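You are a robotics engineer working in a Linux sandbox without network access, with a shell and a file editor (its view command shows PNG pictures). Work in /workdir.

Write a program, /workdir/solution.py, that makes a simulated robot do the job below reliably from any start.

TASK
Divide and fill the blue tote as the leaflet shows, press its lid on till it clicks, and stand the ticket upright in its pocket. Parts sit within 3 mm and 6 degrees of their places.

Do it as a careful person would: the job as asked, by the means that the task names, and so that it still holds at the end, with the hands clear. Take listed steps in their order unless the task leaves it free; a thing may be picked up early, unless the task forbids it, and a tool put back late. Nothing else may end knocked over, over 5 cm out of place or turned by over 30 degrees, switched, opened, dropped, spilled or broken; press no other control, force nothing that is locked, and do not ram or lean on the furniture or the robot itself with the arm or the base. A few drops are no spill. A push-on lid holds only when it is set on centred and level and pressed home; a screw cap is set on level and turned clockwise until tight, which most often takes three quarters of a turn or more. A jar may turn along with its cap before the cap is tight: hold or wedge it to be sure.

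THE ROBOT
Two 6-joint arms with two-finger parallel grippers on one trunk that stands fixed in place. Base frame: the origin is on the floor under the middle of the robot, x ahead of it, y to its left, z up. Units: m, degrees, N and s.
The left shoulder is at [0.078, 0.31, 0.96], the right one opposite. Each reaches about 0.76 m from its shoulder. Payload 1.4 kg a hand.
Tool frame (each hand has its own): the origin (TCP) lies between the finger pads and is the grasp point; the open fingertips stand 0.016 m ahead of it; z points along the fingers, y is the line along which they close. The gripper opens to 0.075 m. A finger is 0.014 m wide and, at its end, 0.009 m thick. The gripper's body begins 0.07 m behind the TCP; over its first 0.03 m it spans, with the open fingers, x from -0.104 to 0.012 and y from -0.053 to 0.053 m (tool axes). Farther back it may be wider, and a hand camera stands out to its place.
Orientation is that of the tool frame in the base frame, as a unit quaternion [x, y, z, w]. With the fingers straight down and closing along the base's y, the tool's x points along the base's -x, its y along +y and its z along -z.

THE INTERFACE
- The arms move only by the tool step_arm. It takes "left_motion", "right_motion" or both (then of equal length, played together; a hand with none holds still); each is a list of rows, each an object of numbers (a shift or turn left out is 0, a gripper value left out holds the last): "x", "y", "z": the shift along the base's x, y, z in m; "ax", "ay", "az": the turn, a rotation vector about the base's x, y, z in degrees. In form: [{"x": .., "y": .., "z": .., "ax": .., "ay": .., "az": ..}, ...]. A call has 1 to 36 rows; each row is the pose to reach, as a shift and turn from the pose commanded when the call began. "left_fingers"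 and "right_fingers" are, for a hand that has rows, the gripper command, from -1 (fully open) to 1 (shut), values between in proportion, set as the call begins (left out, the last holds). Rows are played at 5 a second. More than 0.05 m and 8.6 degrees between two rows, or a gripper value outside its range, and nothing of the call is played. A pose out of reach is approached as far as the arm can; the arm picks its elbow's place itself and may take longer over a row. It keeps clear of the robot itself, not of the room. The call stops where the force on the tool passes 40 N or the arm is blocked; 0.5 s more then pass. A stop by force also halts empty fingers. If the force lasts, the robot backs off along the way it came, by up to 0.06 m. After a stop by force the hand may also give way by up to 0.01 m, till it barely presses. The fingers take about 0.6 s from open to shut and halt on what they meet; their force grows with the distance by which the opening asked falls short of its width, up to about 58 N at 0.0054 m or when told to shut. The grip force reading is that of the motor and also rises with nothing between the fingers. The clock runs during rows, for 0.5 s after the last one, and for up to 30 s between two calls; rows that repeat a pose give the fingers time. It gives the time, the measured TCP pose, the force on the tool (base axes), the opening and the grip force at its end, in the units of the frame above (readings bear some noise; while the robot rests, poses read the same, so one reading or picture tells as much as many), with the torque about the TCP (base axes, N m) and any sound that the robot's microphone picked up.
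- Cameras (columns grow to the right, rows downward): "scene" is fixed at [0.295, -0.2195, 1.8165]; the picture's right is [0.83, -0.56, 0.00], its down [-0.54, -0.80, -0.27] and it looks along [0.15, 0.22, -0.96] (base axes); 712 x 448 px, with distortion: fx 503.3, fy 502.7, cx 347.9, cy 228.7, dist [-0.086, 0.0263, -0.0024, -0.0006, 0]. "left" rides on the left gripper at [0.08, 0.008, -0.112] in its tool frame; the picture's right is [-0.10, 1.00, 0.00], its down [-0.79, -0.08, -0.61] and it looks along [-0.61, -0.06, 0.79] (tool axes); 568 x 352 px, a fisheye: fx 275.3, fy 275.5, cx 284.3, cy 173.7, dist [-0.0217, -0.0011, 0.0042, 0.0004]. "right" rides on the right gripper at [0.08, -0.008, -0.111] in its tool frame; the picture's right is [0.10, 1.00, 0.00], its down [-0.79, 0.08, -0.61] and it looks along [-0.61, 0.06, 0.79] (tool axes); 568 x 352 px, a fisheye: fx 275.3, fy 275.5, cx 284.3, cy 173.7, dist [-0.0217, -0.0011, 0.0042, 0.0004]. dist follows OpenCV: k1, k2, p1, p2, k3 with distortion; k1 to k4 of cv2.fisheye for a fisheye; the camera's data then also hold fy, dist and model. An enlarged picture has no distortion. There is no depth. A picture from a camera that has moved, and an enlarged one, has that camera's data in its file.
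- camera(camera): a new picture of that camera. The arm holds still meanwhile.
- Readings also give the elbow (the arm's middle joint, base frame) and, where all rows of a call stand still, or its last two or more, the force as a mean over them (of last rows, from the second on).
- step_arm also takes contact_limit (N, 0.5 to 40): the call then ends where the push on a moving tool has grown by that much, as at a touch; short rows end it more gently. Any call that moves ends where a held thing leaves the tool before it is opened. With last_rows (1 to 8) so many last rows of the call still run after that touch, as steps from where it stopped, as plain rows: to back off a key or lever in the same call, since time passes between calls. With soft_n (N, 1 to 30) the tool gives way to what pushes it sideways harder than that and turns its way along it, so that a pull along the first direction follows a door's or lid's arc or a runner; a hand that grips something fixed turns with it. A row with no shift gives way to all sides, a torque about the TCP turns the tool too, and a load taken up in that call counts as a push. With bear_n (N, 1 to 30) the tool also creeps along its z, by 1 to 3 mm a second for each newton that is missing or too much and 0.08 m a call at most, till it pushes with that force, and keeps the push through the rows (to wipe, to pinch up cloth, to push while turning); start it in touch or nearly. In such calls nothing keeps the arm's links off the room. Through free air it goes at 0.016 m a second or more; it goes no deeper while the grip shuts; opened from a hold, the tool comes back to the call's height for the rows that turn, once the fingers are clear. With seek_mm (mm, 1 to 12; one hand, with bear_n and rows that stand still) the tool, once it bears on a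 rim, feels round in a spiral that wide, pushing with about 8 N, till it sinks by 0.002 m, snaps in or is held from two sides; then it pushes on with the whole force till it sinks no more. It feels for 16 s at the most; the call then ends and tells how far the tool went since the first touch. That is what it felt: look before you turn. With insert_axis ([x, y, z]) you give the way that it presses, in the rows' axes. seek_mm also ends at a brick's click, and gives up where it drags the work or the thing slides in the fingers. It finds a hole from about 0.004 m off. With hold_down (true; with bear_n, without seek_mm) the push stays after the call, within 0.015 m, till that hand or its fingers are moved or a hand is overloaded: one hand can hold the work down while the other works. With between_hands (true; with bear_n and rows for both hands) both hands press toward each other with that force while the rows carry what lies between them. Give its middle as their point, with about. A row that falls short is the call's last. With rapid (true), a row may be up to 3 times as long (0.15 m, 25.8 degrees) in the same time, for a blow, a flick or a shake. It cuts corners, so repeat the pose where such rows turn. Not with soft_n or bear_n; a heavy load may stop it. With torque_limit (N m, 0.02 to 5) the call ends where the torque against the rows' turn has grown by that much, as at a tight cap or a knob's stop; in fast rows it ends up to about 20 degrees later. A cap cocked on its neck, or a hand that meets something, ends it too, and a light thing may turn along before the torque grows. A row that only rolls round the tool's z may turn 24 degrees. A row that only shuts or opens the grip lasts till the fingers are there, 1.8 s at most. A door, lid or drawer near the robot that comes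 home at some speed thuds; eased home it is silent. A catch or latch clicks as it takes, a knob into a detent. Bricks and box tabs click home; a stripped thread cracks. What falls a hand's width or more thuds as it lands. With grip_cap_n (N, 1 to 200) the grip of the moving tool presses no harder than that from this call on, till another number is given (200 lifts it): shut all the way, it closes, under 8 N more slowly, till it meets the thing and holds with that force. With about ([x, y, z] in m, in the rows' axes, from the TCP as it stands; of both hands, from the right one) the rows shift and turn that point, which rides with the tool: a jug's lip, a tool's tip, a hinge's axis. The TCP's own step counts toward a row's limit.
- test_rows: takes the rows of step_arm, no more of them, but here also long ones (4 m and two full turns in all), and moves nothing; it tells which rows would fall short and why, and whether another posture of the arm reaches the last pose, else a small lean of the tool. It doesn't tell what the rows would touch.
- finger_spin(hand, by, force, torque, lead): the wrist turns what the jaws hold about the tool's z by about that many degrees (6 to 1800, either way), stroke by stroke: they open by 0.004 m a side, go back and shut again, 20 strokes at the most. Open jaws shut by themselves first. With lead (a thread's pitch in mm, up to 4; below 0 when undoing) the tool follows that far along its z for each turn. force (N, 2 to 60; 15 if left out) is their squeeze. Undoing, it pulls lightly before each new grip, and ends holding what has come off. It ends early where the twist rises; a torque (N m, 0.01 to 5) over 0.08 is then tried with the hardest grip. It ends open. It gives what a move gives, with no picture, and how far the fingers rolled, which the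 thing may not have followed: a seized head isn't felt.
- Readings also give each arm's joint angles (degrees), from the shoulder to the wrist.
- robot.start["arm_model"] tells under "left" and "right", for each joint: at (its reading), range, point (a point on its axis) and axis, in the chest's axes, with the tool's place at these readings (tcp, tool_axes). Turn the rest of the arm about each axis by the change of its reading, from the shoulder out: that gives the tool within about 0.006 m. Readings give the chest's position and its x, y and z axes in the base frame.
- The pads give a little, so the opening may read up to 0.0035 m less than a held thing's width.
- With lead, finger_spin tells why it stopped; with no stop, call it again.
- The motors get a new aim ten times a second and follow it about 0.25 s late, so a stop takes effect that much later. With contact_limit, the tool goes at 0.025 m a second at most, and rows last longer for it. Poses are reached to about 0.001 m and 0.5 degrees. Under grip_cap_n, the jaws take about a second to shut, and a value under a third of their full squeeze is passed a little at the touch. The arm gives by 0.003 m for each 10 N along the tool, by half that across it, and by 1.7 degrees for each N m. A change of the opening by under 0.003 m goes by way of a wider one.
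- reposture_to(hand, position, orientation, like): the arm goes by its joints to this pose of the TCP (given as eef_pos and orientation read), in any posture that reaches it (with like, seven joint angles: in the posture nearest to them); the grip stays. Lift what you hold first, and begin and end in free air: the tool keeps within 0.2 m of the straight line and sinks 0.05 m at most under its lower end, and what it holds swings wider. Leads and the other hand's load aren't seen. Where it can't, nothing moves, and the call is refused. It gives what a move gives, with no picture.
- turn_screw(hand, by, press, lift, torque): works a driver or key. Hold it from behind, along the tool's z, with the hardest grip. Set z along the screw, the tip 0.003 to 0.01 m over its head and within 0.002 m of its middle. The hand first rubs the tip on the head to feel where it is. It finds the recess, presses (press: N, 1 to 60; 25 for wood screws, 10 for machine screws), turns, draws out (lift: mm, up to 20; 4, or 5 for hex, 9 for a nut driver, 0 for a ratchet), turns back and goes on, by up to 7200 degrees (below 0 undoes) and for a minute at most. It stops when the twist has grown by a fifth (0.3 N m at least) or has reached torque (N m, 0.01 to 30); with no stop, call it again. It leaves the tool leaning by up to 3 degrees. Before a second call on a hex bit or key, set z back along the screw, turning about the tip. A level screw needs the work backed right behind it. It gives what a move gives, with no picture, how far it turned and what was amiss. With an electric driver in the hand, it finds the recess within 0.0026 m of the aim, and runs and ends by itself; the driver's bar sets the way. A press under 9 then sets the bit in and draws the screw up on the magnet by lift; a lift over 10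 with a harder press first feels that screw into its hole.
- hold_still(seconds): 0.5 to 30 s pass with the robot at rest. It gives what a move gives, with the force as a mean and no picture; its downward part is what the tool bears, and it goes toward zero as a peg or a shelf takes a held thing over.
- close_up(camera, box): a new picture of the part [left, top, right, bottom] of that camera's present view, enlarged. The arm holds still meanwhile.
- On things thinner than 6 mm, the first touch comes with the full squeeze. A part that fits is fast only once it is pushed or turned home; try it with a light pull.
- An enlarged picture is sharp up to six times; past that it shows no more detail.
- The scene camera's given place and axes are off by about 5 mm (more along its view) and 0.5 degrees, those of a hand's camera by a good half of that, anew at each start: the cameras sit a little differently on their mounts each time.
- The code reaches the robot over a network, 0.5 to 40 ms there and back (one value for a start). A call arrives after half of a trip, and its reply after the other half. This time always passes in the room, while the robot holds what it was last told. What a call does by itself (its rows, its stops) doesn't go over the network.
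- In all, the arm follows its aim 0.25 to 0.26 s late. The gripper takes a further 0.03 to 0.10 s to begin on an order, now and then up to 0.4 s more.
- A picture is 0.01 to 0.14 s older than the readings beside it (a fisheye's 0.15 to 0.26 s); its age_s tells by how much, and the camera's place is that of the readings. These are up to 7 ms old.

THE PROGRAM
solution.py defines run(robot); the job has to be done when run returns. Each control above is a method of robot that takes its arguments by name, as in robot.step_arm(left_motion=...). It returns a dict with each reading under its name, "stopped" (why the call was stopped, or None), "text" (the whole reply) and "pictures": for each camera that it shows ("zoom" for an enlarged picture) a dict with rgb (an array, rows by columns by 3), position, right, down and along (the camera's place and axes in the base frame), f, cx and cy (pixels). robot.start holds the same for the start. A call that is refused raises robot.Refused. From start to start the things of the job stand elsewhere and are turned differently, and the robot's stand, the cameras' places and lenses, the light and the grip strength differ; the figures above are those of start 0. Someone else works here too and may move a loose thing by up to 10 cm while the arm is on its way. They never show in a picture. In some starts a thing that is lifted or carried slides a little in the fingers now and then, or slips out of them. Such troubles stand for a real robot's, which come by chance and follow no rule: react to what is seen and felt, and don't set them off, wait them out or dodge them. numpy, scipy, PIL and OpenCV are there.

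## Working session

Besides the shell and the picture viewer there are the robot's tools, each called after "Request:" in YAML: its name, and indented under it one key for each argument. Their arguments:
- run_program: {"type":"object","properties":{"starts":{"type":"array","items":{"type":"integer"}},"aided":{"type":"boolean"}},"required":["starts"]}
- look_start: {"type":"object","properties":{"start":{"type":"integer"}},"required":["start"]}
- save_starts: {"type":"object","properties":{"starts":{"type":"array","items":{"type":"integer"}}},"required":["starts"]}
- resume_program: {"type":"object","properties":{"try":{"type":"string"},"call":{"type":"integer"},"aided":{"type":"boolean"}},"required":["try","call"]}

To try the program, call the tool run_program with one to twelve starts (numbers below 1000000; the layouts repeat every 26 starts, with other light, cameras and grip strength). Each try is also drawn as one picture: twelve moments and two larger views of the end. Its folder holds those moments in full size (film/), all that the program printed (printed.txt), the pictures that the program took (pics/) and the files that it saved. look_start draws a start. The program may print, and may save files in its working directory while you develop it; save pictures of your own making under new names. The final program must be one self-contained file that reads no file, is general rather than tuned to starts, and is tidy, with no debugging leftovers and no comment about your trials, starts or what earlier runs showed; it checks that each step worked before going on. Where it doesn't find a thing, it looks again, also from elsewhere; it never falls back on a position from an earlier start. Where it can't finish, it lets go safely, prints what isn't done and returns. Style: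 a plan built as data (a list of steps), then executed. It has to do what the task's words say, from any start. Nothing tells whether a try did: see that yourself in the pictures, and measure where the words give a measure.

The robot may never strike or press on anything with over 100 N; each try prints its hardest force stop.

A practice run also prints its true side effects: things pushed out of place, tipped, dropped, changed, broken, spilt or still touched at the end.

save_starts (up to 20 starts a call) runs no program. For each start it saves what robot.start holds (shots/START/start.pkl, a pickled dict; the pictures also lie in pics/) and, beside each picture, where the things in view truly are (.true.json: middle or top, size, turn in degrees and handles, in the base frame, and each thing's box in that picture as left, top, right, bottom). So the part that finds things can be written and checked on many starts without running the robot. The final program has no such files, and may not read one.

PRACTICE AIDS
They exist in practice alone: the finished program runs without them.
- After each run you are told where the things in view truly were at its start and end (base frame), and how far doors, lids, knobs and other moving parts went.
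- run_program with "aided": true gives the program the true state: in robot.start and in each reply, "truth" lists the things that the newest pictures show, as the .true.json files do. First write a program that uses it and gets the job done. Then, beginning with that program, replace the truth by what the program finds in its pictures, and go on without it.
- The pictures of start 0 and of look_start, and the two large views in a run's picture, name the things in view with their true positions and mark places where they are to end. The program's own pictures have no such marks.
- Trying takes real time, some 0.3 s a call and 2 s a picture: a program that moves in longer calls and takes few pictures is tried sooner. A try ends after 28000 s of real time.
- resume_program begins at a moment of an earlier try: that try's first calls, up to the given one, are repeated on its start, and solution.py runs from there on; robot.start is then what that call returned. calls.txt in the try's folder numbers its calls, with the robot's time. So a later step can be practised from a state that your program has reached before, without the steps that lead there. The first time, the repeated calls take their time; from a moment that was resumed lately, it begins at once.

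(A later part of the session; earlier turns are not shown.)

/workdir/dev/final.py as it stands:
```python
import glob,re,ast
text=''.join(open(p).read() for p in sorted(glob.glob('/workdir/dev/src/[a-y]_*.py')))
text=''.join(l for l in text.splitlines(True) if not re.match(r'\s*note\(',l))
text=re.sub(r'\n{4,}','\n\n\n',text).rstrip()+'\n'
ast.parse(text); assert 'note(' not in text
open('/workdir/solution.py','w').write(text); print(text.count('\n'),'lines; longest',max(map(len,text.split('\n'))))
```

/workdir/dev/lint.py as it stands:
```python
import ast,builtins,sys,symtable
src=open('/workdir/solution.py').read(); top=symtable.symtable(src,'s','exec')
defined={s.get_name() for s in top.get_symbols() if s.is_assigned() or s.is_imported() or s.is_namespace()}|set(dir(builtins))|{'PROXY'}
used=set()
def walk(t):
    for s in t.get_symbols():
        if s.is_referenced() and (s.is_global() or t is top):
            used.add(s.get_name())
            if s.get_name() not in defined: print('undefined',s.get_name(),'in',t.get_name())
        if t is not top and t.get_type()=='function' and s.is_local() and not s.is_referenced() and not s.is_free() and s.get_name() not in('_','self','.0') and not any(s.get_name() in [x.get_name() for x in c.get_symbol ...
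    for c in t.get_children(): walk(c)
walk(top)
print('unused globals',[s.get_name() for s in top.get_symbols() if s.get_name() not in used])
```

Request:
run_program:
  starts: [221,247,241,248]
  aided: true

```text
start 221: the program ran to its end; ended at 188 s after 70 calls; force stops 0; side effects: none; picture: runs/057_start221/film.png
truly, at the start (base frame, m): blue tote middle [0.301, -0.013, 0.765], turned -6.0 degrees; long divider middle [0.384, 0.306, 0.765], turned -81.0 degrees; short divider middle [0.459, 0.318, 0.765], turned -81.0 degrees; long divider middle [0.421, 0.312, 0.765], turned -81.0 degrees; short divider middle [0.496, 0.324, 0.765], turned -81.0 degrees; blacked spacer tube middle [0.224, 0.111, 0.77], turned -120.0 degrees; blacked spacer tube middle [0.309, -0.242, 0.77], turned 35.0 degrees; blacked spacer tube middle [0.403, -0.144, 0.77], turned -39.0 degrees; grooved chrome ferrule middle [0.52, -0.267, 0.77], turned -168.0 degrees; grooved chrome ferrule middle [0.408, -0.283, 0.77], turned -117.0 degrees; grooved chrome ferrule middle [0.555, -0.148, 0.77], turned -88.0 degrees; anodised grip sleeve middle [0.465, -0.187, 0.77], turned 146.0 degrees; anodised grip sleeve middle [0.255, -0.142, 0.77], turned 24.0 degrees; anodised grip sleeve middle [0.52, 0.028, 0.77], turned -114.0 degrees; batch ticket middle [0.346, 0.3, 0.768], turned -81.0 degrees; tote lid middle [0.491, 0.158, 0.767], turned 7.0 degrees
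truly, at the end (base frame, m): blue tote middle [0.31, 0.001, 0.765], turned 145.0 degrees; long divider middle [0.384, 0.306, 0.765], turned -81.0 degrees; short divider middle [0.459, 0.318, 0.765], turned -81.0 degrees; long divider middle [0.421, 0.312, 0.765], turned -81.0 degrees; short divider middle [0.496, 0.324, 0.765], turned -81.0 degrees; blacked spacer tube middle [0.224, 0.111, 0.77], turned -120.0 degrees; blacked spacer tube middle [0.309, -0.242, 0.77], turned 35.0 degrees; blacked spacer tube middle [0.403, -0.144, 0.77], turned -39.0 degrees; grooved chrome ferrule middle [0.52, -0.267, 0.77], turned -168.0 degrees; grooved chrome ferrule middle [0.408, -0.283, 0.77], turned -117.0 degrees; grooved chrome ferrule middle [0.555, -0.148, 0.77], turned -88.0 degrees; anodised grip sleeve middle [0.465, -0.187, 0.77], turned 146.0 degrees; anodised grip sleeve middle [0.255, -0.142, 0.77], turned 24.0 degrees; anodised grip sleeve middle [0.52, 0.028, 0.77], turned -114.0 degrees; batch ticket middle [0.346, 0.3, 0.768], turned -81.0 degrees; tote lid middle [0.491, 0.158, 0.767], turned 7.0 degrees
#37 YAW -6.024501433803743 147.19953195341998
#46 down [-0.9 -0.4 -2.3 -0.3 -0.4 -0.1] 1.0
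#47 width 2.0
#60 down [ 1.2 -1.7 -0.1  0.2 -0.1 -0. ] -1.2
#61 width 2.2
The tote is filled and shut, and the ticket stands in its pocket.
calls 70 time 188.2

start 247: the program ran to its end; ended at 198 s after 77 calls; force stops 0; side effects: none; picture: runs/057_start247/film.png
truly, at the start (base frame, m): blue tote middle [0.301, -0.013, 0.765], turned -6.0 degrees; long divider middle [0.384, 0.306, 0.765], turned -81.0 degrees; short divider middle [0.459, 0.318, 0.765], turned -81.0 degrees; long divider middle [0.421, 0.312, 0.765], turned -81.0 degrees; short divider middle [0.496, 0.324, 0.765], turned -81.0 degrees; blacked spacer tube middle [0.224, 0.111, 0.77], turned -120.0 degrees; blacked spacer tube middle [0.309, -0.242, 0.77], turned 35.0 degrees; blacked spacer tube middle [0.403, -0.144, 0.77], turned -39.0 degrees; grooved chrome ferrule middle [0.52, -0.267, 0.77], turned -168.0 degrees; grooved chrome ferrule middle [0.408, -0.283, 0.77], turned -117.0 degrees; grooved chrome ferrule middle [0.555, -0.148, 0.77], turned -88.0 degrees; anodised grip sleeve middle [0.465, -0.187, 0.77], turned 146.0 degrees; anodised grip sleeve middle [0.255, -0.142, 0.77], turned 24.0 degrees; anodised grip sleeve middle [0.52, 0.028, 0.77], turned -114.0 degrees; batch ticket middle [0.346, 0.3, 0.768], turned -81.0 degrees; tote lid middle [0.491, 0.158, 0.767], turned 7.0 degrees
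truly, at the end (base frame, m): blue tote middle [0.305, 0.0, 0.765], turned 145.0 degrees; long divider middle [0.384, 0.306, 0.765], turned -81.0 degrees; short divider middle [0.459, 0.318, 0.765], turned -81.0 degrees; long divider middle [0.421, 0.312, 0.765], turned -81.0 degrees; short divider middle [0.496, 0.324, 0.765], turned -81.0 degrees; blacked spacer tube middle [0.224, 0.111, 0.77], turned -120.0 degrees; blacked spacer tube middle [0.309, -0.242, 0.77], turned 35.0 degrees; blacked spacer tube middle [0.403, -0.144, 0.77], turned -39.0 degrees; grooved chrome ferrule middle [0.52, -0.267, 0.77], turned -168.0 degrees; grooved chrome ferrule middle [0.408, -0.283, 0.77], turned -117.0 degrees; grooved chrome ferrule middle [0.555, -0.148, 0.77], turned -88.0 degrees; anodised grip sleeve middle [0.465, -0.187, 0.77], turned 146.0 degrees; anodised grip sleeve middle [0.255, -0.142, 0.77], turned 24.0 degrees; anodised grip sleeve middle [0.52, 0.028, 0.77], turned -114.0 degrees; batch ticket middle [0.346, 0.3, 0.768], turned -81.0 degrees; tote lid middle [0.491, 0.158, 0.767], turned 7.0 degrees
#34 YAW -6.182479608869701 146.96968497025577
#43 down [-0.7 -0.   1.  -0.   0.1 -0.1] 0.7
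#44 width 2.4
#67 down [ 0.5  0.7  1.6 -0.   0.   0.1] -0.6
#68 width 2.4
The tote is filled and shut, and the ticket stands in its pocket.
calls 77 time 197.7

start 241: the program ran to its end; ended at 200 s after 62 calls; force stops 0; side effects: none; picture: runs/057_start241/film.png
truly, at the start (base frame, m): blue tote middle [0.307, 0.045, 0.765], turned -60.0 degrees; long divider middle [0.345, 0.284, 0.765], turned -86.0 degrees; short divider middle [0.421, 0.289, 0.765], turned -86.0 degrees; long divider middle [0.383, 0.286, 0.765], turned -86.0 degrees; short divider middle [0.459, 0.292, 0.765], turned -86.0 degrees; blacked spacer tube middle [0.391, -0.267, 0.77], turned 19.0 degrees; blacked spacer tube middle [0.507, -0.068, 0.77], turned 140.0 degrees; blacked spacer tube middle [0.563, -0.317, 0.77], turned -46.0 degrees; grooved chrome ferrule middle [0.271, -0.134, 0.77], turned -123.0 degrees; grooved chrome ferrule middle [0.227, -0.282, 0.77], turned 7.0 degrees; grooved chrome ferrule middle [0.383, -0.206, 0.77], turned 88.0 degrees; anodised grip sleeve middle [0.257, -0.216, 0.77], turned -142.0 degrees; anodised grip sleeve middle [0.501, -0.191, 0.77], turned 13.0 degrees; anodised grip sleeve middle [0.544, -0.253, 0.77], turned 89.0 degrees; batch ticket middle [0.307, 0.281, 0.768], turned -86.0 degrees; tote lid middle [0.507, 0.108, 0.767], turned -98.0 degrees
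truly, at the end (base frame, m): blue tote middle [0.315, 0.042, 0.765], turned 151.0 degrees; long divider middle [0.345, 0.284, 0.765], turned -86.0 degrees; short divider middle [0.421, 0.289, 0.765], turned -86.0 degrees; long divider middle [0.383, 0.286, 0.765], turned -86.0 degrees; short divider middle [0.459, 0.292, 0.765], turned -86.0 degrees; blacked spacer tube middle [0.391, -0.267, 0.77], turned 19.0 degrees; blacked spacer tube middle [0.507, -0.068, 0.77], turned 140.0 degrees; blacked spacer tube middle [0.563, -0.317, 0.77], turned -46.0 degrees; grooved chrome ferrule middle [0.271, -0.134, 0.77], turned -123.0 degrees; grooved chrome ferrule middle [0.227, -0.282, 0.77], turned 7.0 degrees; grooved chrome ferrule middle [0.383, -0.206, 0.77], turned 88.0 degrees; anodised grip sleeve middle [0.257, -0.216, 0.77], turned -142.0 degrees; anodised grip sleeve middle [0.501, -0.191, 0.77], turned 13.0 degrees; anodised grip sleeve middle [0.544, -0.253, 0.77], turned 89.0 degrees; batch ticket middle [0.307, 0.281, 0.768], turned -86.0 degrees; tote lid middle [0.507, 0.108, 0.767], turned -98.0 degrees
#43 YAW -60.098229608728495 148.790136124988
#51 down [-0.  -0.3 -1.2  0.4 -0.3  0.1] 0.1
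#52 width 2.0
The tote is filled and shut, and the ticket stands in its pocket.
calls 62 time 200.3

start 248: the program ran to its end; ended at 155 s after 53 calls; force stops 0; side effects: none; picture: runs/057_start248/film.png
truly, at the start (base frame, m): blue tote middle [0.372, -0.007, 0.765], turned 89.0 degrees; long divider middle [0.372, 0.239, 0.765], turned -87.0 degrees; short divider middle [0.448, 0.243, 0.765], turned -87.0 degrees; long divider middle [0.41, 0.241, 0.765], turned -87.0 degrees; short divider middle [0.486, 0.245, 0.765], turned -87.0 degrees; blacked spacer tube middle [0.311, 0.14, 0.77], turned -178.0 degrees; blacked spacer tube middle [0.364, -0.26, 0.77], turned 132.0 degrees; blacked spacer tube middle [0.569, -0.312, 0.77], turned 119.0 degrees; grooved chrome ferrule middle [0.657, -0.237, 0.77], turned -59.0 degrees; grooved chrome ferrule middle [0.305, -0.162, 0.77], turned 143.0 degrees; grooved chrome ferrule middle [0.438, -0.3, 0.77], turned 68.0 degrees; anodised grip sleeve middle [0.481, -0.363, 0.77], turned -178.0 degrees; anodised grip sleeve middle [0.537, -0.14, 0.77], turned 5.0 degrees; anodised grip sleeve middle [0.366, -0.17, 0.77], turned 155.0 degrees; batch ticket middle [0.334, 0.238, 0.768], turned -87.0 degrees; tote lid middle [0.544, -0.01, 0.767], turned -90.0 degrees
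truly, at the end (base frame, m): blue tote middle [0.377, -0.004, 0.765], turned 137.0 degrees; long divider middle [0.372, 0.239, 0.765], turned -87.0 degrees; short divider middle [0.448, 0.243, 0.765], turned -87.0 degrees; long divider middle [0.41, 0.241, 0.765], turned -87.0 degrees; short divider middle [0.486, 0.245, 0.765], turned -87.0 degrees; blacked spacer tube middle [0.311, 0.14, 0.77], turned -178.0 degrees; blacked spacer tube middle [0.364, -0.26, 0.77], turned 132.0 degrees; blacked spacer tube middle [0.569, -0.312, 0.77], turned 119.0 degrees; grooved chrome ferrule middle [0.305, -0.162, 0.77], turned 143.0 degrees; grooved chrome ferrule middle [0.438, -0.3, 0.77], turned 68.0 degrees; anodised grip sleeve middle [0.481, -0.363, 0.77], turned -178.0 degrees; anodised grip sleeve middle [0.537, -0.14, 0.77], turned 5.0 degrees; anodised grip sleeve middle [0.366, -0.17, 0.77], turned 155.0 degrees; batch ticket middle [0.334, 0.238, 0.768], turned -87.0 degrees; tote lid middle [0.544, -0.01, 0.767], turned -90.0 degrees; divider stand middle [0.41, 0.241, 0.749], turned -87.0 degrees
#32 YAW 88.42898279823224 134.35354044022785
Trouble while trying to turn the tote towards the left hand: the tote wasn't where it had been
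#36 YAW 87.62223991257821 134.35354044022785
#43 down [-2.3 -3.2 -2.5  0.6 -0.9  0.1] 2.5
#44 width 2.4
The tote is filled and shut, and the ticket stands in its pocket.
calls 53 time 154.5
```

```bash
cd /workdir/dev; python3 lint.py | grep -v "unused local"; python3 final.py; cp ../solution.py final_v4.py; cp -r src src_v17; awk 'length>120{print FILENAME": "FNR": "length}' ../solution.py; grep -n "note(" ../solution.py | head; wc -l ../solution.py; cat chk.py
```

```text
unused globals ['save', 'restore']
1832 lines; longest 120
1832 ../solution.py
import numpy as np,sys
G=dict(L=[(0,13,0),(0,-24,0)],S=[(-21.5,0,90),(21.5,0,90)],B=[(x,-40) for x in (-43,0,43)],C=[(x,-5.5) for x in (-43,0,43)],R=[(x,34.5) for x in (-43,0,43)],T=[(0,-64,0)],D=[(0,0,0)])
for line in sys.stdin:
    if not line.strip(): continue
    name,*items=line.split(); P=[(i[0],np.array(i[1:].split(','),float)) for i in items]
    x,y,yaw=P[0][1]; c,s=np.cos(np.radians(yaw)),np.sin(np.radians(yaw)); R=np.array([[c,-s],[s,c]]); o=np.array([x,y])+R@[0,5.25]
    out=[];ang=0
    for k,v in P[1:]:
        l=R.T@(v[:2]-o); g=min(G[k],key=lambda g:np.hypot(*(l-g[:2]))); out.append((np.hypot(*(l-g[:2])),k,np.round(l-g[:2],1)))
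        if len(v)>2: ang=max(ang,abs((v[2]-yaw-g[2]+90)%180-90))
    out.sort(key=lambda t:-t[0]); print(name,'parts',len(out),'worst',' '.join('%s %.1f %s'%(k,d,e) for d,k,e in out[:3]),'angle',ang)
```

Request:
run_program:
  starts: [251,252,253,254,255,256,257,258,259,260]

```text
start 251: the program ran to its end; ended at 892 s after 453 calls; force stops 0; side effects: none; picture: runs/058_start251/film.png
truly, at the start (base frame, m): blue tote middle [0.405, 0.042, 0.765], turned 177.0 degrees; long divider middle [0.452, 0.227, 0.765], turned -60.0 degrees; short divider middle [0.518, 0.265, 0.765], turned -60.0 degrees; long divider middle [0.485, 0.246, 0.765], turned -60.0 degrees; short divider middle [0.551, 0.283, 0.765], turned -60.0 degrees; blacked spacer tube middle [0.42, -0.153, 0.77], turned 37.0 degrees; blacked spacer tube middle [0.361, -0.244, 0.77], turned -152.0 degrees; blacked spacer tube middle [0.499, -0.129, 0.77], turned -141.0 degrees; grooved chrome ferrule middle [0.368, -0.117, 0.77], turned -161.0 degrees; grooved chrome ferrule middle [0.511, -0.198, 0.77], turned 62.0 degrees; grooved chrome ferrule middle [0.586, -0.174, 0.77], turned -22.0 degrees; anodised grip sleeve middle [0.503, -0.307, 0.77], turned 46.0 degrees; anodised grip sleeve middle [0.591, -0.08, 0.77], turned -149.0 degrees; anodised grip sleeve middle [0.417, -0.27, 0.77], turned -114.0 degrees; batch ticket middle [0.419, 0.208, 0.768], turned -60.0 degrees; tote lid middle [0.599, 0.038, 0.767], turned -95.0 degrees
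truly, at the end (base frame, m): blue tote middle [0.4, 0.037, 0.765], turned 139.0 degrees; long divider middle [0.389, 0.023, 0.766], turned -41.0 degrees; short divider middle [0.413, 0.019, 0.766], turned -131.0 degrees; long divider middle [0.413, 0.051, 0.766], turned -41.0 degrees; short divider middle [0.381, 0.047, 0.766], turned -131.0 degrees; blacked spacer tube middle [0.455, 0.037, 0.777], turned 28.0 degrees; blacked spacer tube middle [0.391, 0.091, 0.777], turned -87.0 degrees; blacked spacer tube middle [0.422, 0.063, 0.777], turned -120.0 degrees; grooved chrome ferrule middle [0.369, 0.066, 0.777], turned -142.0 degrees; grooved chrome ferrule middle [0.401, 0.038, 0.777], turned 97.0 degrees; anodised grip sleeve middle [0.374, 0.008, 0.777], turned 96.0 degrees; anodised grip sleeve middle [0.406, -0.02, 0.777], turned -124.0 degrees; batch ticket middle [0.439, 0.08, 0.769], turned -41.0 degrees; tote lid middle [0.397, 0.033, 0.808], turned 139.0 degrees; divider stand middle [0.482, 0.245, 0.749], turned -62.0 degrees; nail box middle [0.402, -0.695, 0.751], turned -82.0 degrees
The tote is filled and shut, and the ticket stands in its pocket.

start 252: the program ran to its end; ended at 943 s after 458 calls; force stops 0; side effects: none; picture: runs/058_start252/film.png
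truly, at the start (base frame, m): blue tote middle [0.382, 0.128, 0.765], turned -88.0 degrees; long divider middle [0.446, 0.329, 0.765], turned -99.0 degrees; short divider middle [0.521, 0.317, 0.765], turned -99.0 degrees; long divider middle [0.484, 0.323, 0.765], turned -99.0 degrees; short divider middle [0.559, 0.311, 0.765], turned -99.0 degrees; blacked spacer tube middle [0.635, -0.193, 0.77], turned 34.0 degrees; blacked spacer tube middle [0.356, -0.229, 0.77], turned -65.0 degrees; blacked spacer tube middle [0.335, -0.009, 0.77], turned -22.0 degrees; grooved chrome ferrule middle [0.566, -0.066, 0.77], turned -119.0 degrees; grooved chrome ferrule middle [0.439, -0.003, 0.77], turned -73.0 degrees; grooved chrome ferrule middle [0.437, -0.062, 0.77], turned -71.0 degrees; anodised grip sleeve middle [0.523, -0.163, 0.77], turned -128.0 degrees; anodised grip sleeve middle [0.33, -0.071, 0.77], turned 74.0 degrees; anodised grip sleeve middle [0.434, -0.13, 0.77], turned -47.0 degrees; batch ticket middle [0.409, 0.335, 0.768], turned -99.0 degrees; tote lid middle [0.557, 0.147, 0.767], turned -92.0 degrees
truly, at the end (base frame, m): blue tote middle [0.383, 0.127, 0.765], turned -28.0 degrees; long divider middle [0.391, 0.143, 0.766], turned 152.0 degrees; short divider middle [0.367, 0.142, 0.766], turned 62.0 degrees; long divider middle [0.374, 0.11, 0.766], turned 152.0 degrees; short divider middle [0.405, 0.121, 0.766], turned 62.0 degrees; blacked spacer tube middle [0.404, 0.077, 0.777], turned 64.0 degrees; blacked spacer tube middle [0.329, 0.117, 0.777], turned -17.0 degrees; blacked spacer tube middle [0.367, 0.097, 0.777], turned -8.0 degrees; grooved chrome ferrule middle [0.421, 0.108, 0.777], turned -87.0 degrees; grooved chrome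 ferrule middle [0.382, 0.127, 0.777], turned -56.0 degrees; grooved chrome ferrule middle [0.344, 0.147, 0.777], turned -41.0 degrees; anodised grip sleeve middle [0.402, 0.164, 0.777], turned -81.0 degrees; anodised grip sleeve middle [0.363, 0.182, 0.777], turned 107.0 degrees; anodised grip sleeve middle [0.44, 0.142, 0.777], turned -30.0 degrees; batch ticket middle [0.356, 0.075, 0.769], turned 152.0 degrees; tote lid middle [0.385, 0.132, 0.808], turned -28.0 degrees
Trouble while trying to stand a red sleeve in its cell: the red sleeve wasn't where it had been
The tote is filled and shut, and the ticket stands in its pocket.

start 253: the program ran to its end; ended at 864 s after 421 calls; force stops 0; side effects: none; picture: runs/058_start253/film.png
truly, at the start (base frame, m): blue tote middle [0.376, -0.028, 0.765], turned 121.0 degrees; long divider middle [0.452, 0.29, 0.765], turned -109.0 degrees; short divider middle [0.524, 0.265, 0.765], turned -109.0 degrees; long divider middle [0.488, 0.277, 0.765], turned -109.0 degrees; short divider middle [0.56, 0.253, 0.765], turned -109.0 degrees; blacked spacer tube middle [0.629, -0.331, 0.77], turned 39.0 degrees; blacked spacer tube middle [0.521, -0.312, 0.77], turned 146.0 degrees; blacked spacer tube middle [0.535, -0.129, 0.77], turned 51.0 degrees; grooved chrome ferrule middle [0.617, -0.19, 0.77], turned -3.0 degrees; grooved chrome ferrule middle [0.42, -0.159, 0.77], turned -64.0 degrees; grooved chrome ferrule middle [0.493, -0.25, 0.77], turned 66.0 degrees; anodised grip sleeve middle [0.397, -0.282, 0.77], turned -129.0 degrees; anodised grip sleeve middle [0.326, -0.225, 0.77], turned 18.0 degrees; anodised grip sleeve middle [0.439, -0.379, 0.77], turned -8.0 degrees; batch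 ticket middle [0.416, 0.302, 0.768], turned -109.0 degrees; tote lid middle [0.546, 0.079, 0.767], turned -93.0 degrees
truly, at the end (base frame, m): blue tote middle [0.371, -0.034, 0.765], turned 132.0 degrees; long divider middle [0.357, -0.046, 0.766], turned 132.0 degrees; short divider middle [0.381, -0.053, 0.766], turned -138.0 degrees; long divider middle [0.385, -0.022, 0.766], turned 132.0 degrees; short divider middle [0.352, -0.021, 0.766], turned -138.0 degrees; blacked spacer tube middle [0.367, 0.022, 0.777], turned 82.0 degrees; blacked spacer tube middle [0.396, -0.01, 0.777], turned -173.0 degrees; blacked spacer tube middle [0.424, -0.042, 0.777], turned 48.0 degrees; grooved chrome ferrule middle [0.343, 0.0, 0.777], turned 26.0 degrees; grooved chrome ferrule middle [0.399, -0.064, 0.777], turned -37.0 degrees; grooved chrome ferrule middle [0.371, -0.033, 0.777], turned 113.0 degrees; anodised grip sleeve middle [0.37, -0.09, 0.777], turned -148.0 degrees; anodised grip sleeve middle [0.314, -0.029, 0.777], turned 29.0 degrees; anodised grip sleeve middle [0.341, -0.06, 0.777], turned 49.0 degrees; batch ticket middle [0.415, 0.005, 0.769], turned -48.0 degrees; tote lid middle [0.367, -0.037, 0.808], turned -48.0 degrees
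The tote is filled and shut, and the ticket stands in its pocket.

start 254: the program ran to its end; ended at 861 s after 422 calls; force stops 0; side effects: none; picture: runs/058_start254/film.png
truly, at the start (base frame, m): blue tote middle [0.36, 0.124, 0.765], turned 116.0 degrees; long divider middle [0.365, 0.388, 0.765], turned -88.0 degrees; short divider middle [0.44, 0.39, 0.765], turned -88.0 degrees; long divider middle [0.403, 0.389, 0.765], turned -88.0 degrees; short divider middle [0.478, 0.391, 0.765], turned -88.0 degrees; blacked spacer tube middle [0.394, 0.287, 0.77], turned -158.0 degrees; blacked spacer tube middle [0.319, -0.06, 0.77], turned 22.0 degrees; blacked spacer tube middle [0.45, -0.232, 0.77], turned -118.0 degrees; grooved chrome ferrule middle [0.496, -0.045, 0.77], turned 107.0 degrees; grooved chrome ferrule middle [0.492, 0.01, 0.77], turned 12.0 degrees; grooved chrome ferrule middle [0.431, -0.141, 0.77], turned 78.0 degrees; anodised grip sleeve middle [0.377, -0.231, 0.77], turned 106.0 degrees; anodised grip sleeve middle [0.297, -0.205, 0.77], turned 92.0 degrees; anodised grip sleeve middle [0.415, -0.062, 0.77], turned 25.0 degrees; batch ticket middle [0.327, 0.387, 0.768], turned -88.0 degrees; tote lid middle [0.545, 0.142, 0.767], turned -91.0 degrees
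truly, at the end (base frame, m): blue tote middle [0.358, 0.121, 0.765], turned 145.0 degrees; long divider middle [0.369, 0.136, 0.766], turned 145.0 degrees; short divider middle [0.373, 0.104, 0.766], turned -125.0 degrees; long divider middle [0.348, 0.106, 0.766], turned 145.0 degrees; short divider middle [0.338, 0.129, 0.766], turned -125.0 degrees; blacked spacer tube middle [0.342, 0.173, 0.777], turned -134.0 degrees; blacked spacer tube middle [0.413, 0.126, 0.777], turned 33.0 degrees; blacked spacer tube middle [0.376, 0.148, 0.777], turned -78.0 degrees; grooved chrome ferrule middle [0.323, 0.147, 0.777], turned 132.0 degrees; grooved chrome ferrule middle [0.358, 0.122, 0.777], turned 103.0 degrees; anodised grip sleeve middle [0.3, 0.113, 0.777], turned -154.0 degrees; anodised grip sleeve middle [0.37, 0.063, 0.777], turned 131.0 degrees; anodised grip sleeve middle [0.336, 0.089, 0.777], turned 50.0 degrees; batch ticket middle [0.392, 0.168, 0.769], turned -35.0 degrees; tote lid middle [0.355, 0.117, 0.808], turned -35.0 degrees; divider stand middle [0.401, 0.389, 0.749], turned -89.0 degrees
The tote is filled and shut, and the ticket stands in its pocket.

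start 255: the program ran to its end; ended at 967 s after 482 calls; force stops 0; side effects: none; picture: runs/058_start255/film.png
truly, at the start (base frame, m): blue tote middle [0.439, 0.134, 0.765], turned -72.0 degrees; long divider middle [0.424, 0.36, 0.765], turned -61.0 degrees; short divider middle [0.491, 0.396, 0.765], turned -61.0 degrees; long divider middle [0.457, 0.378, 0.765], turned -61.0 degrees; short divider middle [0.524, 0.415, 0.765], turned -61.0 degrees; blacked spacer tube middle [0.485, -0.167, 0.77], turned -21.0 degrees; blacked spacer tube middle [0.52, -0.001, 0.77], turned -48.0 degrees; blacked spacer tube middle [0.556, -0.295, 0.77], turned 37.0 degrees; grooved chrome ferrule middle [0.568, -0.181, 0.77], turned -152.0 degrees; grooved chrome ferrule middle [0.379, -0.1, 0.77], turned 91.0 degrees; grooved chrome ferrule middle [0.519, 0.263, 0.77], turned 51.0 degrees; anodised grip sleeve middle [0.538, -0.075, 0.77], turned -146.0 degrees; anodised grip sleeve middle [0.423, -0.015, 0.77], turned -16.0 degrees; anodised grip sleeve middle [0.398, -0.204, 0.77], turned -137.0 degrees; batch ticket middle [0.39, 0.342, 0.768], turned -61.0 degrees; tote lid middle [0.597, 0.125, 0.767], turned -89.0 degrees
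truly, at the end (base frame, m): blue tote middle [0.417, 0.145, 0.765], turned -23.0 degrees; long divider middle [0.424, 0.162, 0.766], turned -23.0 degrees; short divider middle [0.399, 0.158, 0.766], turned 67.0 degrees; long divider middle [0.409, 0.128, 0.766], turned -23.0 degrees; short divider middle [0.438, 0.142, 0.766], turned 67.0 degrees; blacked spacer tube middle [0.402, 0.112, 0.777], turned 15.0 degrees; blacked spacer tube middle [0.442, 0.097, 0.777], turned -41.0 degrees; blacked spacer tube middle [0.363, 0.131, 0.777], turned 89.0 degrees; grooved chrome ferrule middle [0.376, 0.163, 0.777], turned -99.0 degrees; grooved chrome ferrule middle [0.456, 0.128, 0.777], turned 68.0 degrees; anodised grip sleeve middle [0.472, 0.165, 0.777], turned -125.0 degrees; anodised grip sleeve middle [0.431, 0.181, 0.777], turned 63.0 degrees; anodised grip sleeve middle [0.394, 0.199, 0.777], turned -99.0 degrees; batch ticket middle [0.394, 0.091, 0.769], turned 157.0 degrees; tote lid middle [0.419, 0.15, 0.808], turned 157.0 degrees; divider stand middle [0.454, 0.376, 0.749], turned -62.0 degrees
The tote is filled and shut, and the ticket stands in its pocket.

start 256: the program ran to its end; ended at 1028 s after 501 calls; force stops 0; side effects: none; picture: runs/058_start256/film.png
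truly, at the start (base frame, m): blue tote middle [0.487, 0.171, 0.765], turned 70.0 degrees; long divider middle [0.472, 0.358, 0.765], turned -81.0 degrees; short divider middle [0.547, 0.371, 0.765], turned -81.0 degrees; long divider middle [0.509, 0.365, 0.765], turned -81.0 degrees; short divider middle [0.584, 0.377, 0.765], turned -81.0 degrees; blacked spacer tube middle [0.383, -0.072, 0.77], turned 161.0 degrees; blacked spacer tube middle [0.609, -0.014, 0.77], turned 164.0 degrees; blacked spacer tube middle [0.387, -0.173, 0.77], turned -46.0 degrees; grooved chrome ferrule middle [0.536, -0.037, 0.77], turned -86.0 degrees; grooved chrome ferrule middle [0.501, -0.091, 0.77], turned 85.0 degrees; grooved chrome ferrule middle [0.671, -0.171, 0.77], turned 152.0 degrees; anodised grip sleeve middle [0.684, -0.088, 0.77], turned -102.0 degrees; anodised grip sleeve middle [0.433, -0.017, 0.77], turned -103.0 degrees; anodised grip sleeve middle [0.562, -0.12, 0.77], turned 173.0 degrees; batch ticket middle [0.434, 0.352, 0.768], turned -81.0 degrees; tote lid middle [0.656, 0.165, 0.767], turned -86.0 degrees
truly, at the end (base frame, m): blue tote middle [0.478, 0.165, 0.765], turned -17.0 degrees; long divider middle [0.483, 0.183, 0.766], turned -16.0 degrees; short divider middle [0.459, 0.176, 0.766], turned 73.0 degrees; long divider middle [0.473, 0.147, 0.766], turned 163.0 degrees; short divider middle [0.5, 0.164, 0.766], turned 73.0 degrees; blacked spacer tube middle [0.468, 0.133, 0.777], turned 133.0 degrees; blacked spacer tube middle [0.426, 0.144, 0.777], turned 58.0 degrees; grooved chrome ferrule middle [0.478, 0.163, 0.777], turned -147.0 degrees; grooved chrome ferrule middle [0.437, 0.179, 0.777], turned 113.0 degrees; anodised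 grip sleeve middle [0.489, 0.201, 0.777], turned -14.0 degrees; anodised grip sleeve middle [0.451, 0.215, 0.777], turned -157.0 degrees; batch ticket middle [0.462, 0.11, 0.769], turned 164.0 degrees; tote lid middle [0.48, 0.17, 0.808], turned 163.0 degrees; divider stand middle [0.479, 0.358, 0.749], turned -91.0 degrees; nail box middle [0.452, -0.595, 0.751], turned -82.0 degrees; pin packet middle [0.537, -0.595, 0.749], turned -102.0 degrees
Trouble while trying to stand a black tube in its cell: the right arm stopped: stopped in row 9 (right hand): the held thing left the tool; the commanded pose is now the measured one
Trouble while trying to press the lid on till it clicks: the left arm stopped: stopped in row 9 (left hand): the held thing left the tool; the commanded pose is now the measured one
The tote is filled and shut, and the ticket stands in its pocket.

start 257: the program ran to its end; ended at 990 s after 496 calls; force stops 0; side effects: none; picture: runs/058_start257/film.png
truly, at the start (base frame, m): blue tote middle [0.487, 0.178, 0.765], turned -93.0 degrees; long divider middle [0.535, 0.452, 0.765], turned -115.0 degrees; short divider middle [0.604, 0.42, 0.765], turned -115.0 degrees; long divider middle [0.569, 0.436, 0.765], turned -115.0 degrees; short divider middle [0.638, 0.404, 0.765], turned -115.0 degrees; blacked spacer tube middle [0.603, -0.043, 0.77], turned 33.0 degrees; blacked spacer tube middle [0.405, -0.039, 0.77], turned 72.0 degrees; blacked spacer tube middle [0.484, -0.157, 0.77], turned 114.0 degrees; grooved chrome ferrule middle [0.64, 0.103, 0.77], turned 5.0 degrees; grooved chrome ferrule middle [0.372, 0.099, 0.77], turned -21.0 degrees; grooved chrome ferrule middle [0.431, 0.339, 0.77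], turned -139.0 degrees; anodised grip sleeve middle [0.668, 0.005, 0.77], turned -12.0 degrees; anodised grip sleeve middle [0.422, 0.016, 0.77], turned 70.0 degrees; anodised grip sleeve middle [0.472, -0.079, 0.77], turned 25.0 degrees; batch ticket middle [0.5, 0.468, 0.768], turned -115.0 degrees; tote lid middle [0.662, 0.211, 0.767], turned -92.0 degrees
truly, at the end (base frame, m): blue tote middle [0.489, 0.179, 0.765], turned -15.0 degrees; long divider middle [0.494, 0.197, 0.766], turned 165.0 degrees; short divider middle [0.47, 0.189, 0.766], turned 75.0 degrees; long divider middle [0.485, 0.161, 0.766], turned 165.0 degrees; short divider middle [0.511, 0.178, 0.766], turned 76.0 degrees; blacked spacer tube middle [0.522, 0.136, 0.777], turned 50.0 degrees; blacked spacer tube middle [0.48, 0.145, 0.777], turned 28.0 degrees; blacked spacer tube middle [0.438, 0.156, 0.777], turned 147.0 degrees; grooved chrome ferrule middle [0.532, 0.17, 0.777], turned 129.0 degrees; grooved chrome ferrule middle [0.49, 0.179, 0.777], turned -65.0 degrees; anodised grip sleeve middle [0.538, 0.207, 0.777], turned 4.0 degrees; anodised grip sleeve middle [0.459, 0.228, 0.777], turned 131.0 degrees; anodised grip sleeve middle [0.497, 0.217, 0.777], turned 117.0 degrees; batch ticket middle [0.475, 0.123, 0.769], turned 165.0 degrees; tote lid middle [0.49, 0.184, 0.808], turned -15.0 degrees; nail box middle [0.452, -0.545, 0.751], turned -82.0 degrees
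The tote is filled and shut, and the ticket stands in its pocket.

start 258: the program ran to its end; ended at 1040 s after 536 calls; force stops 0; side effects: none; picture: runs/058_start258/film.png
truly, at the start (base frame, m): blue tote middle [0.391, 0.194, 0.765], turned 19.0 degrees; long divider middle [0.458, 0.407, 0.765], turned -74.0 degrees; short divider middle [0.532, 0.427, 0.765], turned -74.0 degrees; long divider middle [0.495, 0.417, 0.765], turned -74.0 degrees; short divider middle [0.568, 0.438, 0.765], turned -74.0 degrees; blacked spacer tube middle [0.446, -0.127, 0.77], turned 136.0 degrees; blacked spacer tube middle [0.403, -0.027, 0.77], turned 157.0 degrees; blacked spacer tube middle [0.309, 0.036, 0.77], turned 146.0 degrees; grooved chrome ferrule middle [0.456, 0.039, 0.77], turned -96.0 degrees; grooved chrome ferrule middle [0.325, -0.152, 0.77], turned 12.0 degrees; grooved chrome ferrule middle [0.461, -0.206, 0.77], turned 78.0 degrees; anodised grip sleeve middle [0.561, -0.058, 0.77], turned -9.0 degrees; anodised grip sleeve middle [0.521, 0.058, 0.77], turned -41.0 degrees; anodised grip sleeve middle [0.377, 0.043, 0.77], turned -150.0 degrees; batch ticket middle [0.422, 0.397, 0.768], turned -74.0 degrees; tote lid middle [0.56, 0.196, 0.767], turned -87.0 degrees
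truly, at the end (base frame, m): blue tote middle [0.391, 0.194, 0.765], turned -14.0 degrees; long divider middle [0.395, 0.211, 0.766], turned -14.0 degrees; short divider middle [0.371, 0.204, 0.766], turned 76.0 degrees; long divider middle [0.386, 0.175, 0.766], turned -14.0 degrees; short divider middle [0.413, 0.194, 0.766], turned 76.0 degrees; blacked spacer tube middle [0.34, 0.169, 0.777], turned 166.0 degrees; blacked spacer tube middle [0.381, 0.16, 0.777], turned 112.0 degrees; blacked spacer tube middle [0.425, 0.149, 0.777], turned 118.0 degrees; grooved chrome ferrule middle [0.392, 0.193, 0.777], turned -141.0 degrees; grooved chrome ferrule middle [0.431, 0.183, 0.777], turned 15.0 degrees; grooved chrome ferrule middle [0.349, 0.205, 0.777], turned 124.0 degrees; anodised grip sleeve middle [0.443, 0.222, 0.777], turned 6.0 degrees; anodised grip sleeve middle [0.359, 0.244, 0.777], turned -26.0 degrees; anodised grip sleeve middle [0.398, 0.231, 0.777], turned -59.0 degrees; batch ticket middle [0.378, 0.136, 0.769], turned 166.0 degrees; tote lid middle [0.392, 0.199, 0.808], turned 166.0 degrees
Trouble while trying to stand a black tube in its cell: the hand doesn't come to rest over the tote
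The tote is filled and shut, and the ticket stands in its pocket.

start 259: the program ran to its end; ended at 1059 s after 537 calls; force stops 0; side effects: none; picture: runs/058_start259/film.png
truly, at the start (base frame, m): blue tote middle [0.441, 0.112, 0.765], turned 77.0 degrees; long divider middle [0.529, 0.295, 0.765], turned -57.0 degrees; short divider middle [0.592, 0.337, 0.765], turned -57.0 degrees; long divider middle [0.56, 0.316, 0.765], turned -57.0 degrees; short divider middle [0.624, 0.358, 0.765], turned -57.0 degrees; blacked spacer tube middle [0.343, -0.085, 0.77], turned -18.0 degrees; blacked spacer tube middle [0.504, -0.194, 0.77], turned 19.0 degrees; blacked spacer tube middle [0.609, -0.122, 0.77], turned 97.0 degrees; grooved chrome ferrule middle [0.415, -0.33, 0.77], turned -129.0 degrees; grooved chrome ferrule middle [0.511, -0.074, 0.77], turned 129.0 degrees; grooved chrome ferrule middle [0.46, -0.142, 0.77], turned 45.0 degrees; anodised grip sleeve middle [0.49, -0.284, 0.77], turned 2.0 degrees; anodised grip sleeve middle [0.319, -0.007, 0.77], turned 169.0 degrees; anodised grip sleeve middle [0.423, -0.214, 0.77], turned 106.0 degrees; batch ticket middle [0.497, 0.274, 0.768], turned -57.0 degrees; tote lid middle [0.612, 0.112, 0.767], turned -86.0 degrees
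truly, at the end (base frame, m): blue tote middle [0.438, 0.123, 0.765], turned 158.0 degrees; short divider middle [0.456, 0.111, 0.766], turned -112.0 degrees; long divider middle [0.445, 0.141, 0.766], turned -22.0 degrees; short divider middle [0.416, 0.127, 0.766], turned -112.0 degrees; blacked spacer tube middle [0.448, 0.155, 0.777], turned 71.0 degrees; blacked spacer tube middle [0.49, 0.142, 0.777], turned 61.0 degrees; blacked spacer tube middle [0.41, 0.173, 0.777], turned 131.0 degrees; grooved chrome ferrule middle [0.397, 0.139, 0.777], turned -41.0 degrees; grooved chrome ferrule middle [0.438, 0.126, 0.777], turned 152.0 degrees; grooved chrome ferrule middle [0.478, 0.11, 0.777], turned 83.0 degrees; anodised grip sleeve middle [0.423, 0.088, 0.777], turned 55.0 degrees; anodised grip sleeve middle [0.463, 0.071, 0.777], turned -169.0 degrees; anodised grip sleeve middle [0.384, 0.102, 0.777], turned 98.0 degrees; batch ticket middle [0.459, 0.177, 0.769], turned -21.0 degrees; tote lid middle [0.436, 0.119, 0.808], turned 158.0 degrees; divider stand middle [0.537, 0.302, 0.749], turned -43.0 degrees
Trouble while trying to stand a chrome ferrule in its cell: the chrome ferrule wasn't where it had been
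The tote is filled and shut, and the ticket stands in its pocket.

start 260: the program ran to its end; ended at 935 s after 460 calls; force stops 0; side effects: none; picture: runs/058_start260/film.png
truly, at the start (base frame, m): blue tote middle [0.452, -0.001, 0.765], turned 16.0 degrees; long divider middle [0.476, 0.22, 0.765], turned -76.0 degrees; short divider middle [0.549, 0.238, 0.765], turned -76.0 degrees; long divider middle [0.513, 0.229, 0.765], turned -76.0 degrees; short divider middle [0.586, 0.247, 0.765], turned -76.0 degrees; blacked spacer tube middle [0.526, 0.115, 0.77], turned -104.0 degrees; blacked spacer tube middle [0.527, -0.427, 0.77], turned 141.0 degrees; blacked spacer tube middle [0.522, -0.165, 0.77], turned -121.0 degrees; grooved chrome ferrule middle [0.469, -0.13, 0.77], turned -27.0 degrees; grooved chrome ferrule middle [0.469, -0.22, 0.77], turned 127.0 degrees; grooved chrome ferrule middle [0.589, -0.254, 0.77], turned -9.0 degrees; anodised grip sleeve middle [0.596, -0.377, 0.77], turned 52.0 degrees; anodised grip sleeve middle [0.396, 0.128, 0.77], turned 105.0 degrees; anodised grip sleeve middle [0.445, -0.35, 0.77], turned 115.0 degrees; batch ticket middle [0.439, 0.211, 0.768], turned -76.0 degrees; tote lid middle [0.653, -0.009, 0.767], turned -92.0 degrees
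truly, at the end (base frame, m): blue tote middle [0.443, -0.002, 0.765], turned -56.0 degrees; long divider middle [0.458, 0.008, 0.766], turned -56.0 degrees; long divider middle [0.428, -0.013, 0.766], turned -56.0 degrees; blacked spacer tube middle [0.437, -0.058, 0.777], turned -72.0 degrees; blacked spacer tube middle [0.39, 0.015, 0.777], turned -157.0 degrees; blacked spacer tube middle [0.414, -0.021, 0.777], turned -104.0 degrees; grooved chrome ferrule middle [0.443, -0.001, 0.777], turned -10.0 degrees; grooved chrome ferrule middle [0.468, -0.036, 0.777], turned 144.0 degrees; grooved chrome ferrule middle [0.418, 0.035, 0.777], turned 22.0 degrees; anodised grip sleeve middle [0.501, -0.015, 0.777], turned 54.0 degrees; anodised grip sleeve middle [0.452, 0.056, 0.777], turned 107.0 degrees; anodised grip sleeve middle [0.475, 0.022, 0.777], turned 164.0 degrees; batch ticket middle [0.395, -0.035, 0.769], turned 123.0 degrees; tote lid middle [0.447, 0.001, 0.808], turned -56.0 degrees; divider stand middle [0.496, 0.227, 0.749], turned -71.0 degrees
Trouble while trying to have the lid within reach: the right arm stopped: stopped in row 9 (right hand): the held thing left the tool; the commanded pose is now the measured one
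The tote is filled and shut, and the ticket stands in its pocket.
```

```bash
cd /workdir/dev; python3 chk.py <<'E'
251 t400,37,139 L389,23,-41 S413,19,-131 L413,51,-41 S381,47,-131 B455,37 B391,91 B422,63 C369,66 C401,38 R374,8 R406,-20 T439,80,-41 D397,33,139
252 t383,127,-28 L391,143,152 S367,142,62 L374,110,152 S405,121,62 B404,77 B329,117 B367,97 C421,108 C382,127 C344,147 R402,164 R363,182 R440,142 T356,75,152 D385,132,-28
253 t371,-34,132 L357,-46,132 S381,-53,-138 L385,-22,132 S352,-21,-138 B367,22 B396,-10 B424,-42 C343,0 C399,-64 C371,-33 R370,-90 R314,-29 R341,-60 T415,5,-48 D367,-37,-48
254 t358,121,145 L369,136,145 S373,104,-125 L348,106,145 S338,129,-125 B342,173 B413,126 B376,148 C323,147 C358,122 R300,113 R370,63 R336,89 T392,168,-35 D355,117,-35
255 t417,145,-23 L424,162,-23 S399,158,67 L409,128,-23 S438,142,67 B402,112 B442,97 B363,131 C376,163 C456,128 R472,165 R431,181 R394,199 T394,91,157 D419,150,157
256 t478,165,-17 L483,183,-16 S459,176,73 L473,147,163 S500,164,73 B468,133 B426,144 C478,163 C437,179 R489,201 R451,215 T462,110,164 D480,170,163
257 t489,179,-15 L494,197,165 S470,189,75 L485,161,165 S511,178,76 B522,136 B480,145 B438,156 C532,170 C490,179 R538,207 R459,228 R497,217 T475,123,165 D490,184,-15
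258 t391,194,-14 L395,211,-14 S371,204,76 L386,175,-14 S413,194,76 B340,169 B381,160 B425,149 C392,193 C431,183 C349,205 R443,222 R359,244 R398,231 T378,136,166 D392,199,166
259 t438,123,158 S456,111,-112 L445,141,-22 S416,127,-112 B448,155 B490,142 B410,173 C397,139 C438,126 C478,110 R423,88 R463,71 R384,102 T459,177,-21 D436,119,158
260 t443,-2,-56 L458,8,-56 L428,-13,-56 B437,-58 B390,15 B414,-21 C443,-1 C468,-36 C418,35 R501,-15 R452,56 R475,22 T395,-35,123 D447,1,-56
E
ls ../runs/058_start259 ../runs/058_start259/film; ls ../runs/058_start259/pics | tail -5
```

```text
251 parts 13 worst B 2.0 [ 1.5 -1.3] C 1.4 [-0.6 -1.3] T 1.4 [-1.2  0.7] angle 0
252 parts 15 worst R 1.9 [-0.6  1.8] C 1.4 [-0.5  1.3] B 1.1 [-1.   0.5] angle 0
253 parts 15 worst R 2.6 [ 2.1 -1.5] C 2.0 [ 2.  -0.5] C 2.0 [ 1.  -1.7] angle 0
254 parts 14 worst B 2.4 [0.7 2.3] B 1.3 [-0.1  1.3] B 1.2 [ 0.8 -0.9] angle 0
255 parts 14 worst C 1.9 [-1.8  0.8] B 1.7 [-0.9 -1.5] R 1.6 [-1.2 -1.1] angle 0
256 parts 12 worst R 2.6 [2.6 0.2] R 2.1 [-0.  -2.1] C 1.8 [ 0.6 -1.7] angle 1.0
257 parts 14 worst R 2.9 [-2.9 -0. ] C 2.8 [0.9 2.7] R 2.3 [-2.1 -1. ] angle 1.0
258 parts 15 worst R 3.1 [-2.2 -2.2] B 1.9 [-0.4 -1.8] C 1.7 [-1.5 -0.7] angle 0
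259 parts 14 worst B 3.0 [2.7 1.3] B 3.0 [ 1.9 -2.3] C 2.9 [ 1.  -2.7] angle 1.0
260 parts 13 worst C 2.1 [-0.8  2. ] R 2.0 [-2.   0.2] C 1.7 [-1.7  0.2] angle 1.0
../runs/058_start259:
calls.txt
film
film.png
pics
printed.txt
solution.py

../runs/058_start259/film:
00_0s.png
01_30s.png
02_94s.png
03_157s.png
04_204s.png
05_257s.png
06_359s.png
07_451s.png
08_556s.png
09_692s.png
10_950s.png
11_1059s.png
568_zoom.png
578_zoom.json
578_zoom.png
583_zoom.json
583_zoom.png
```

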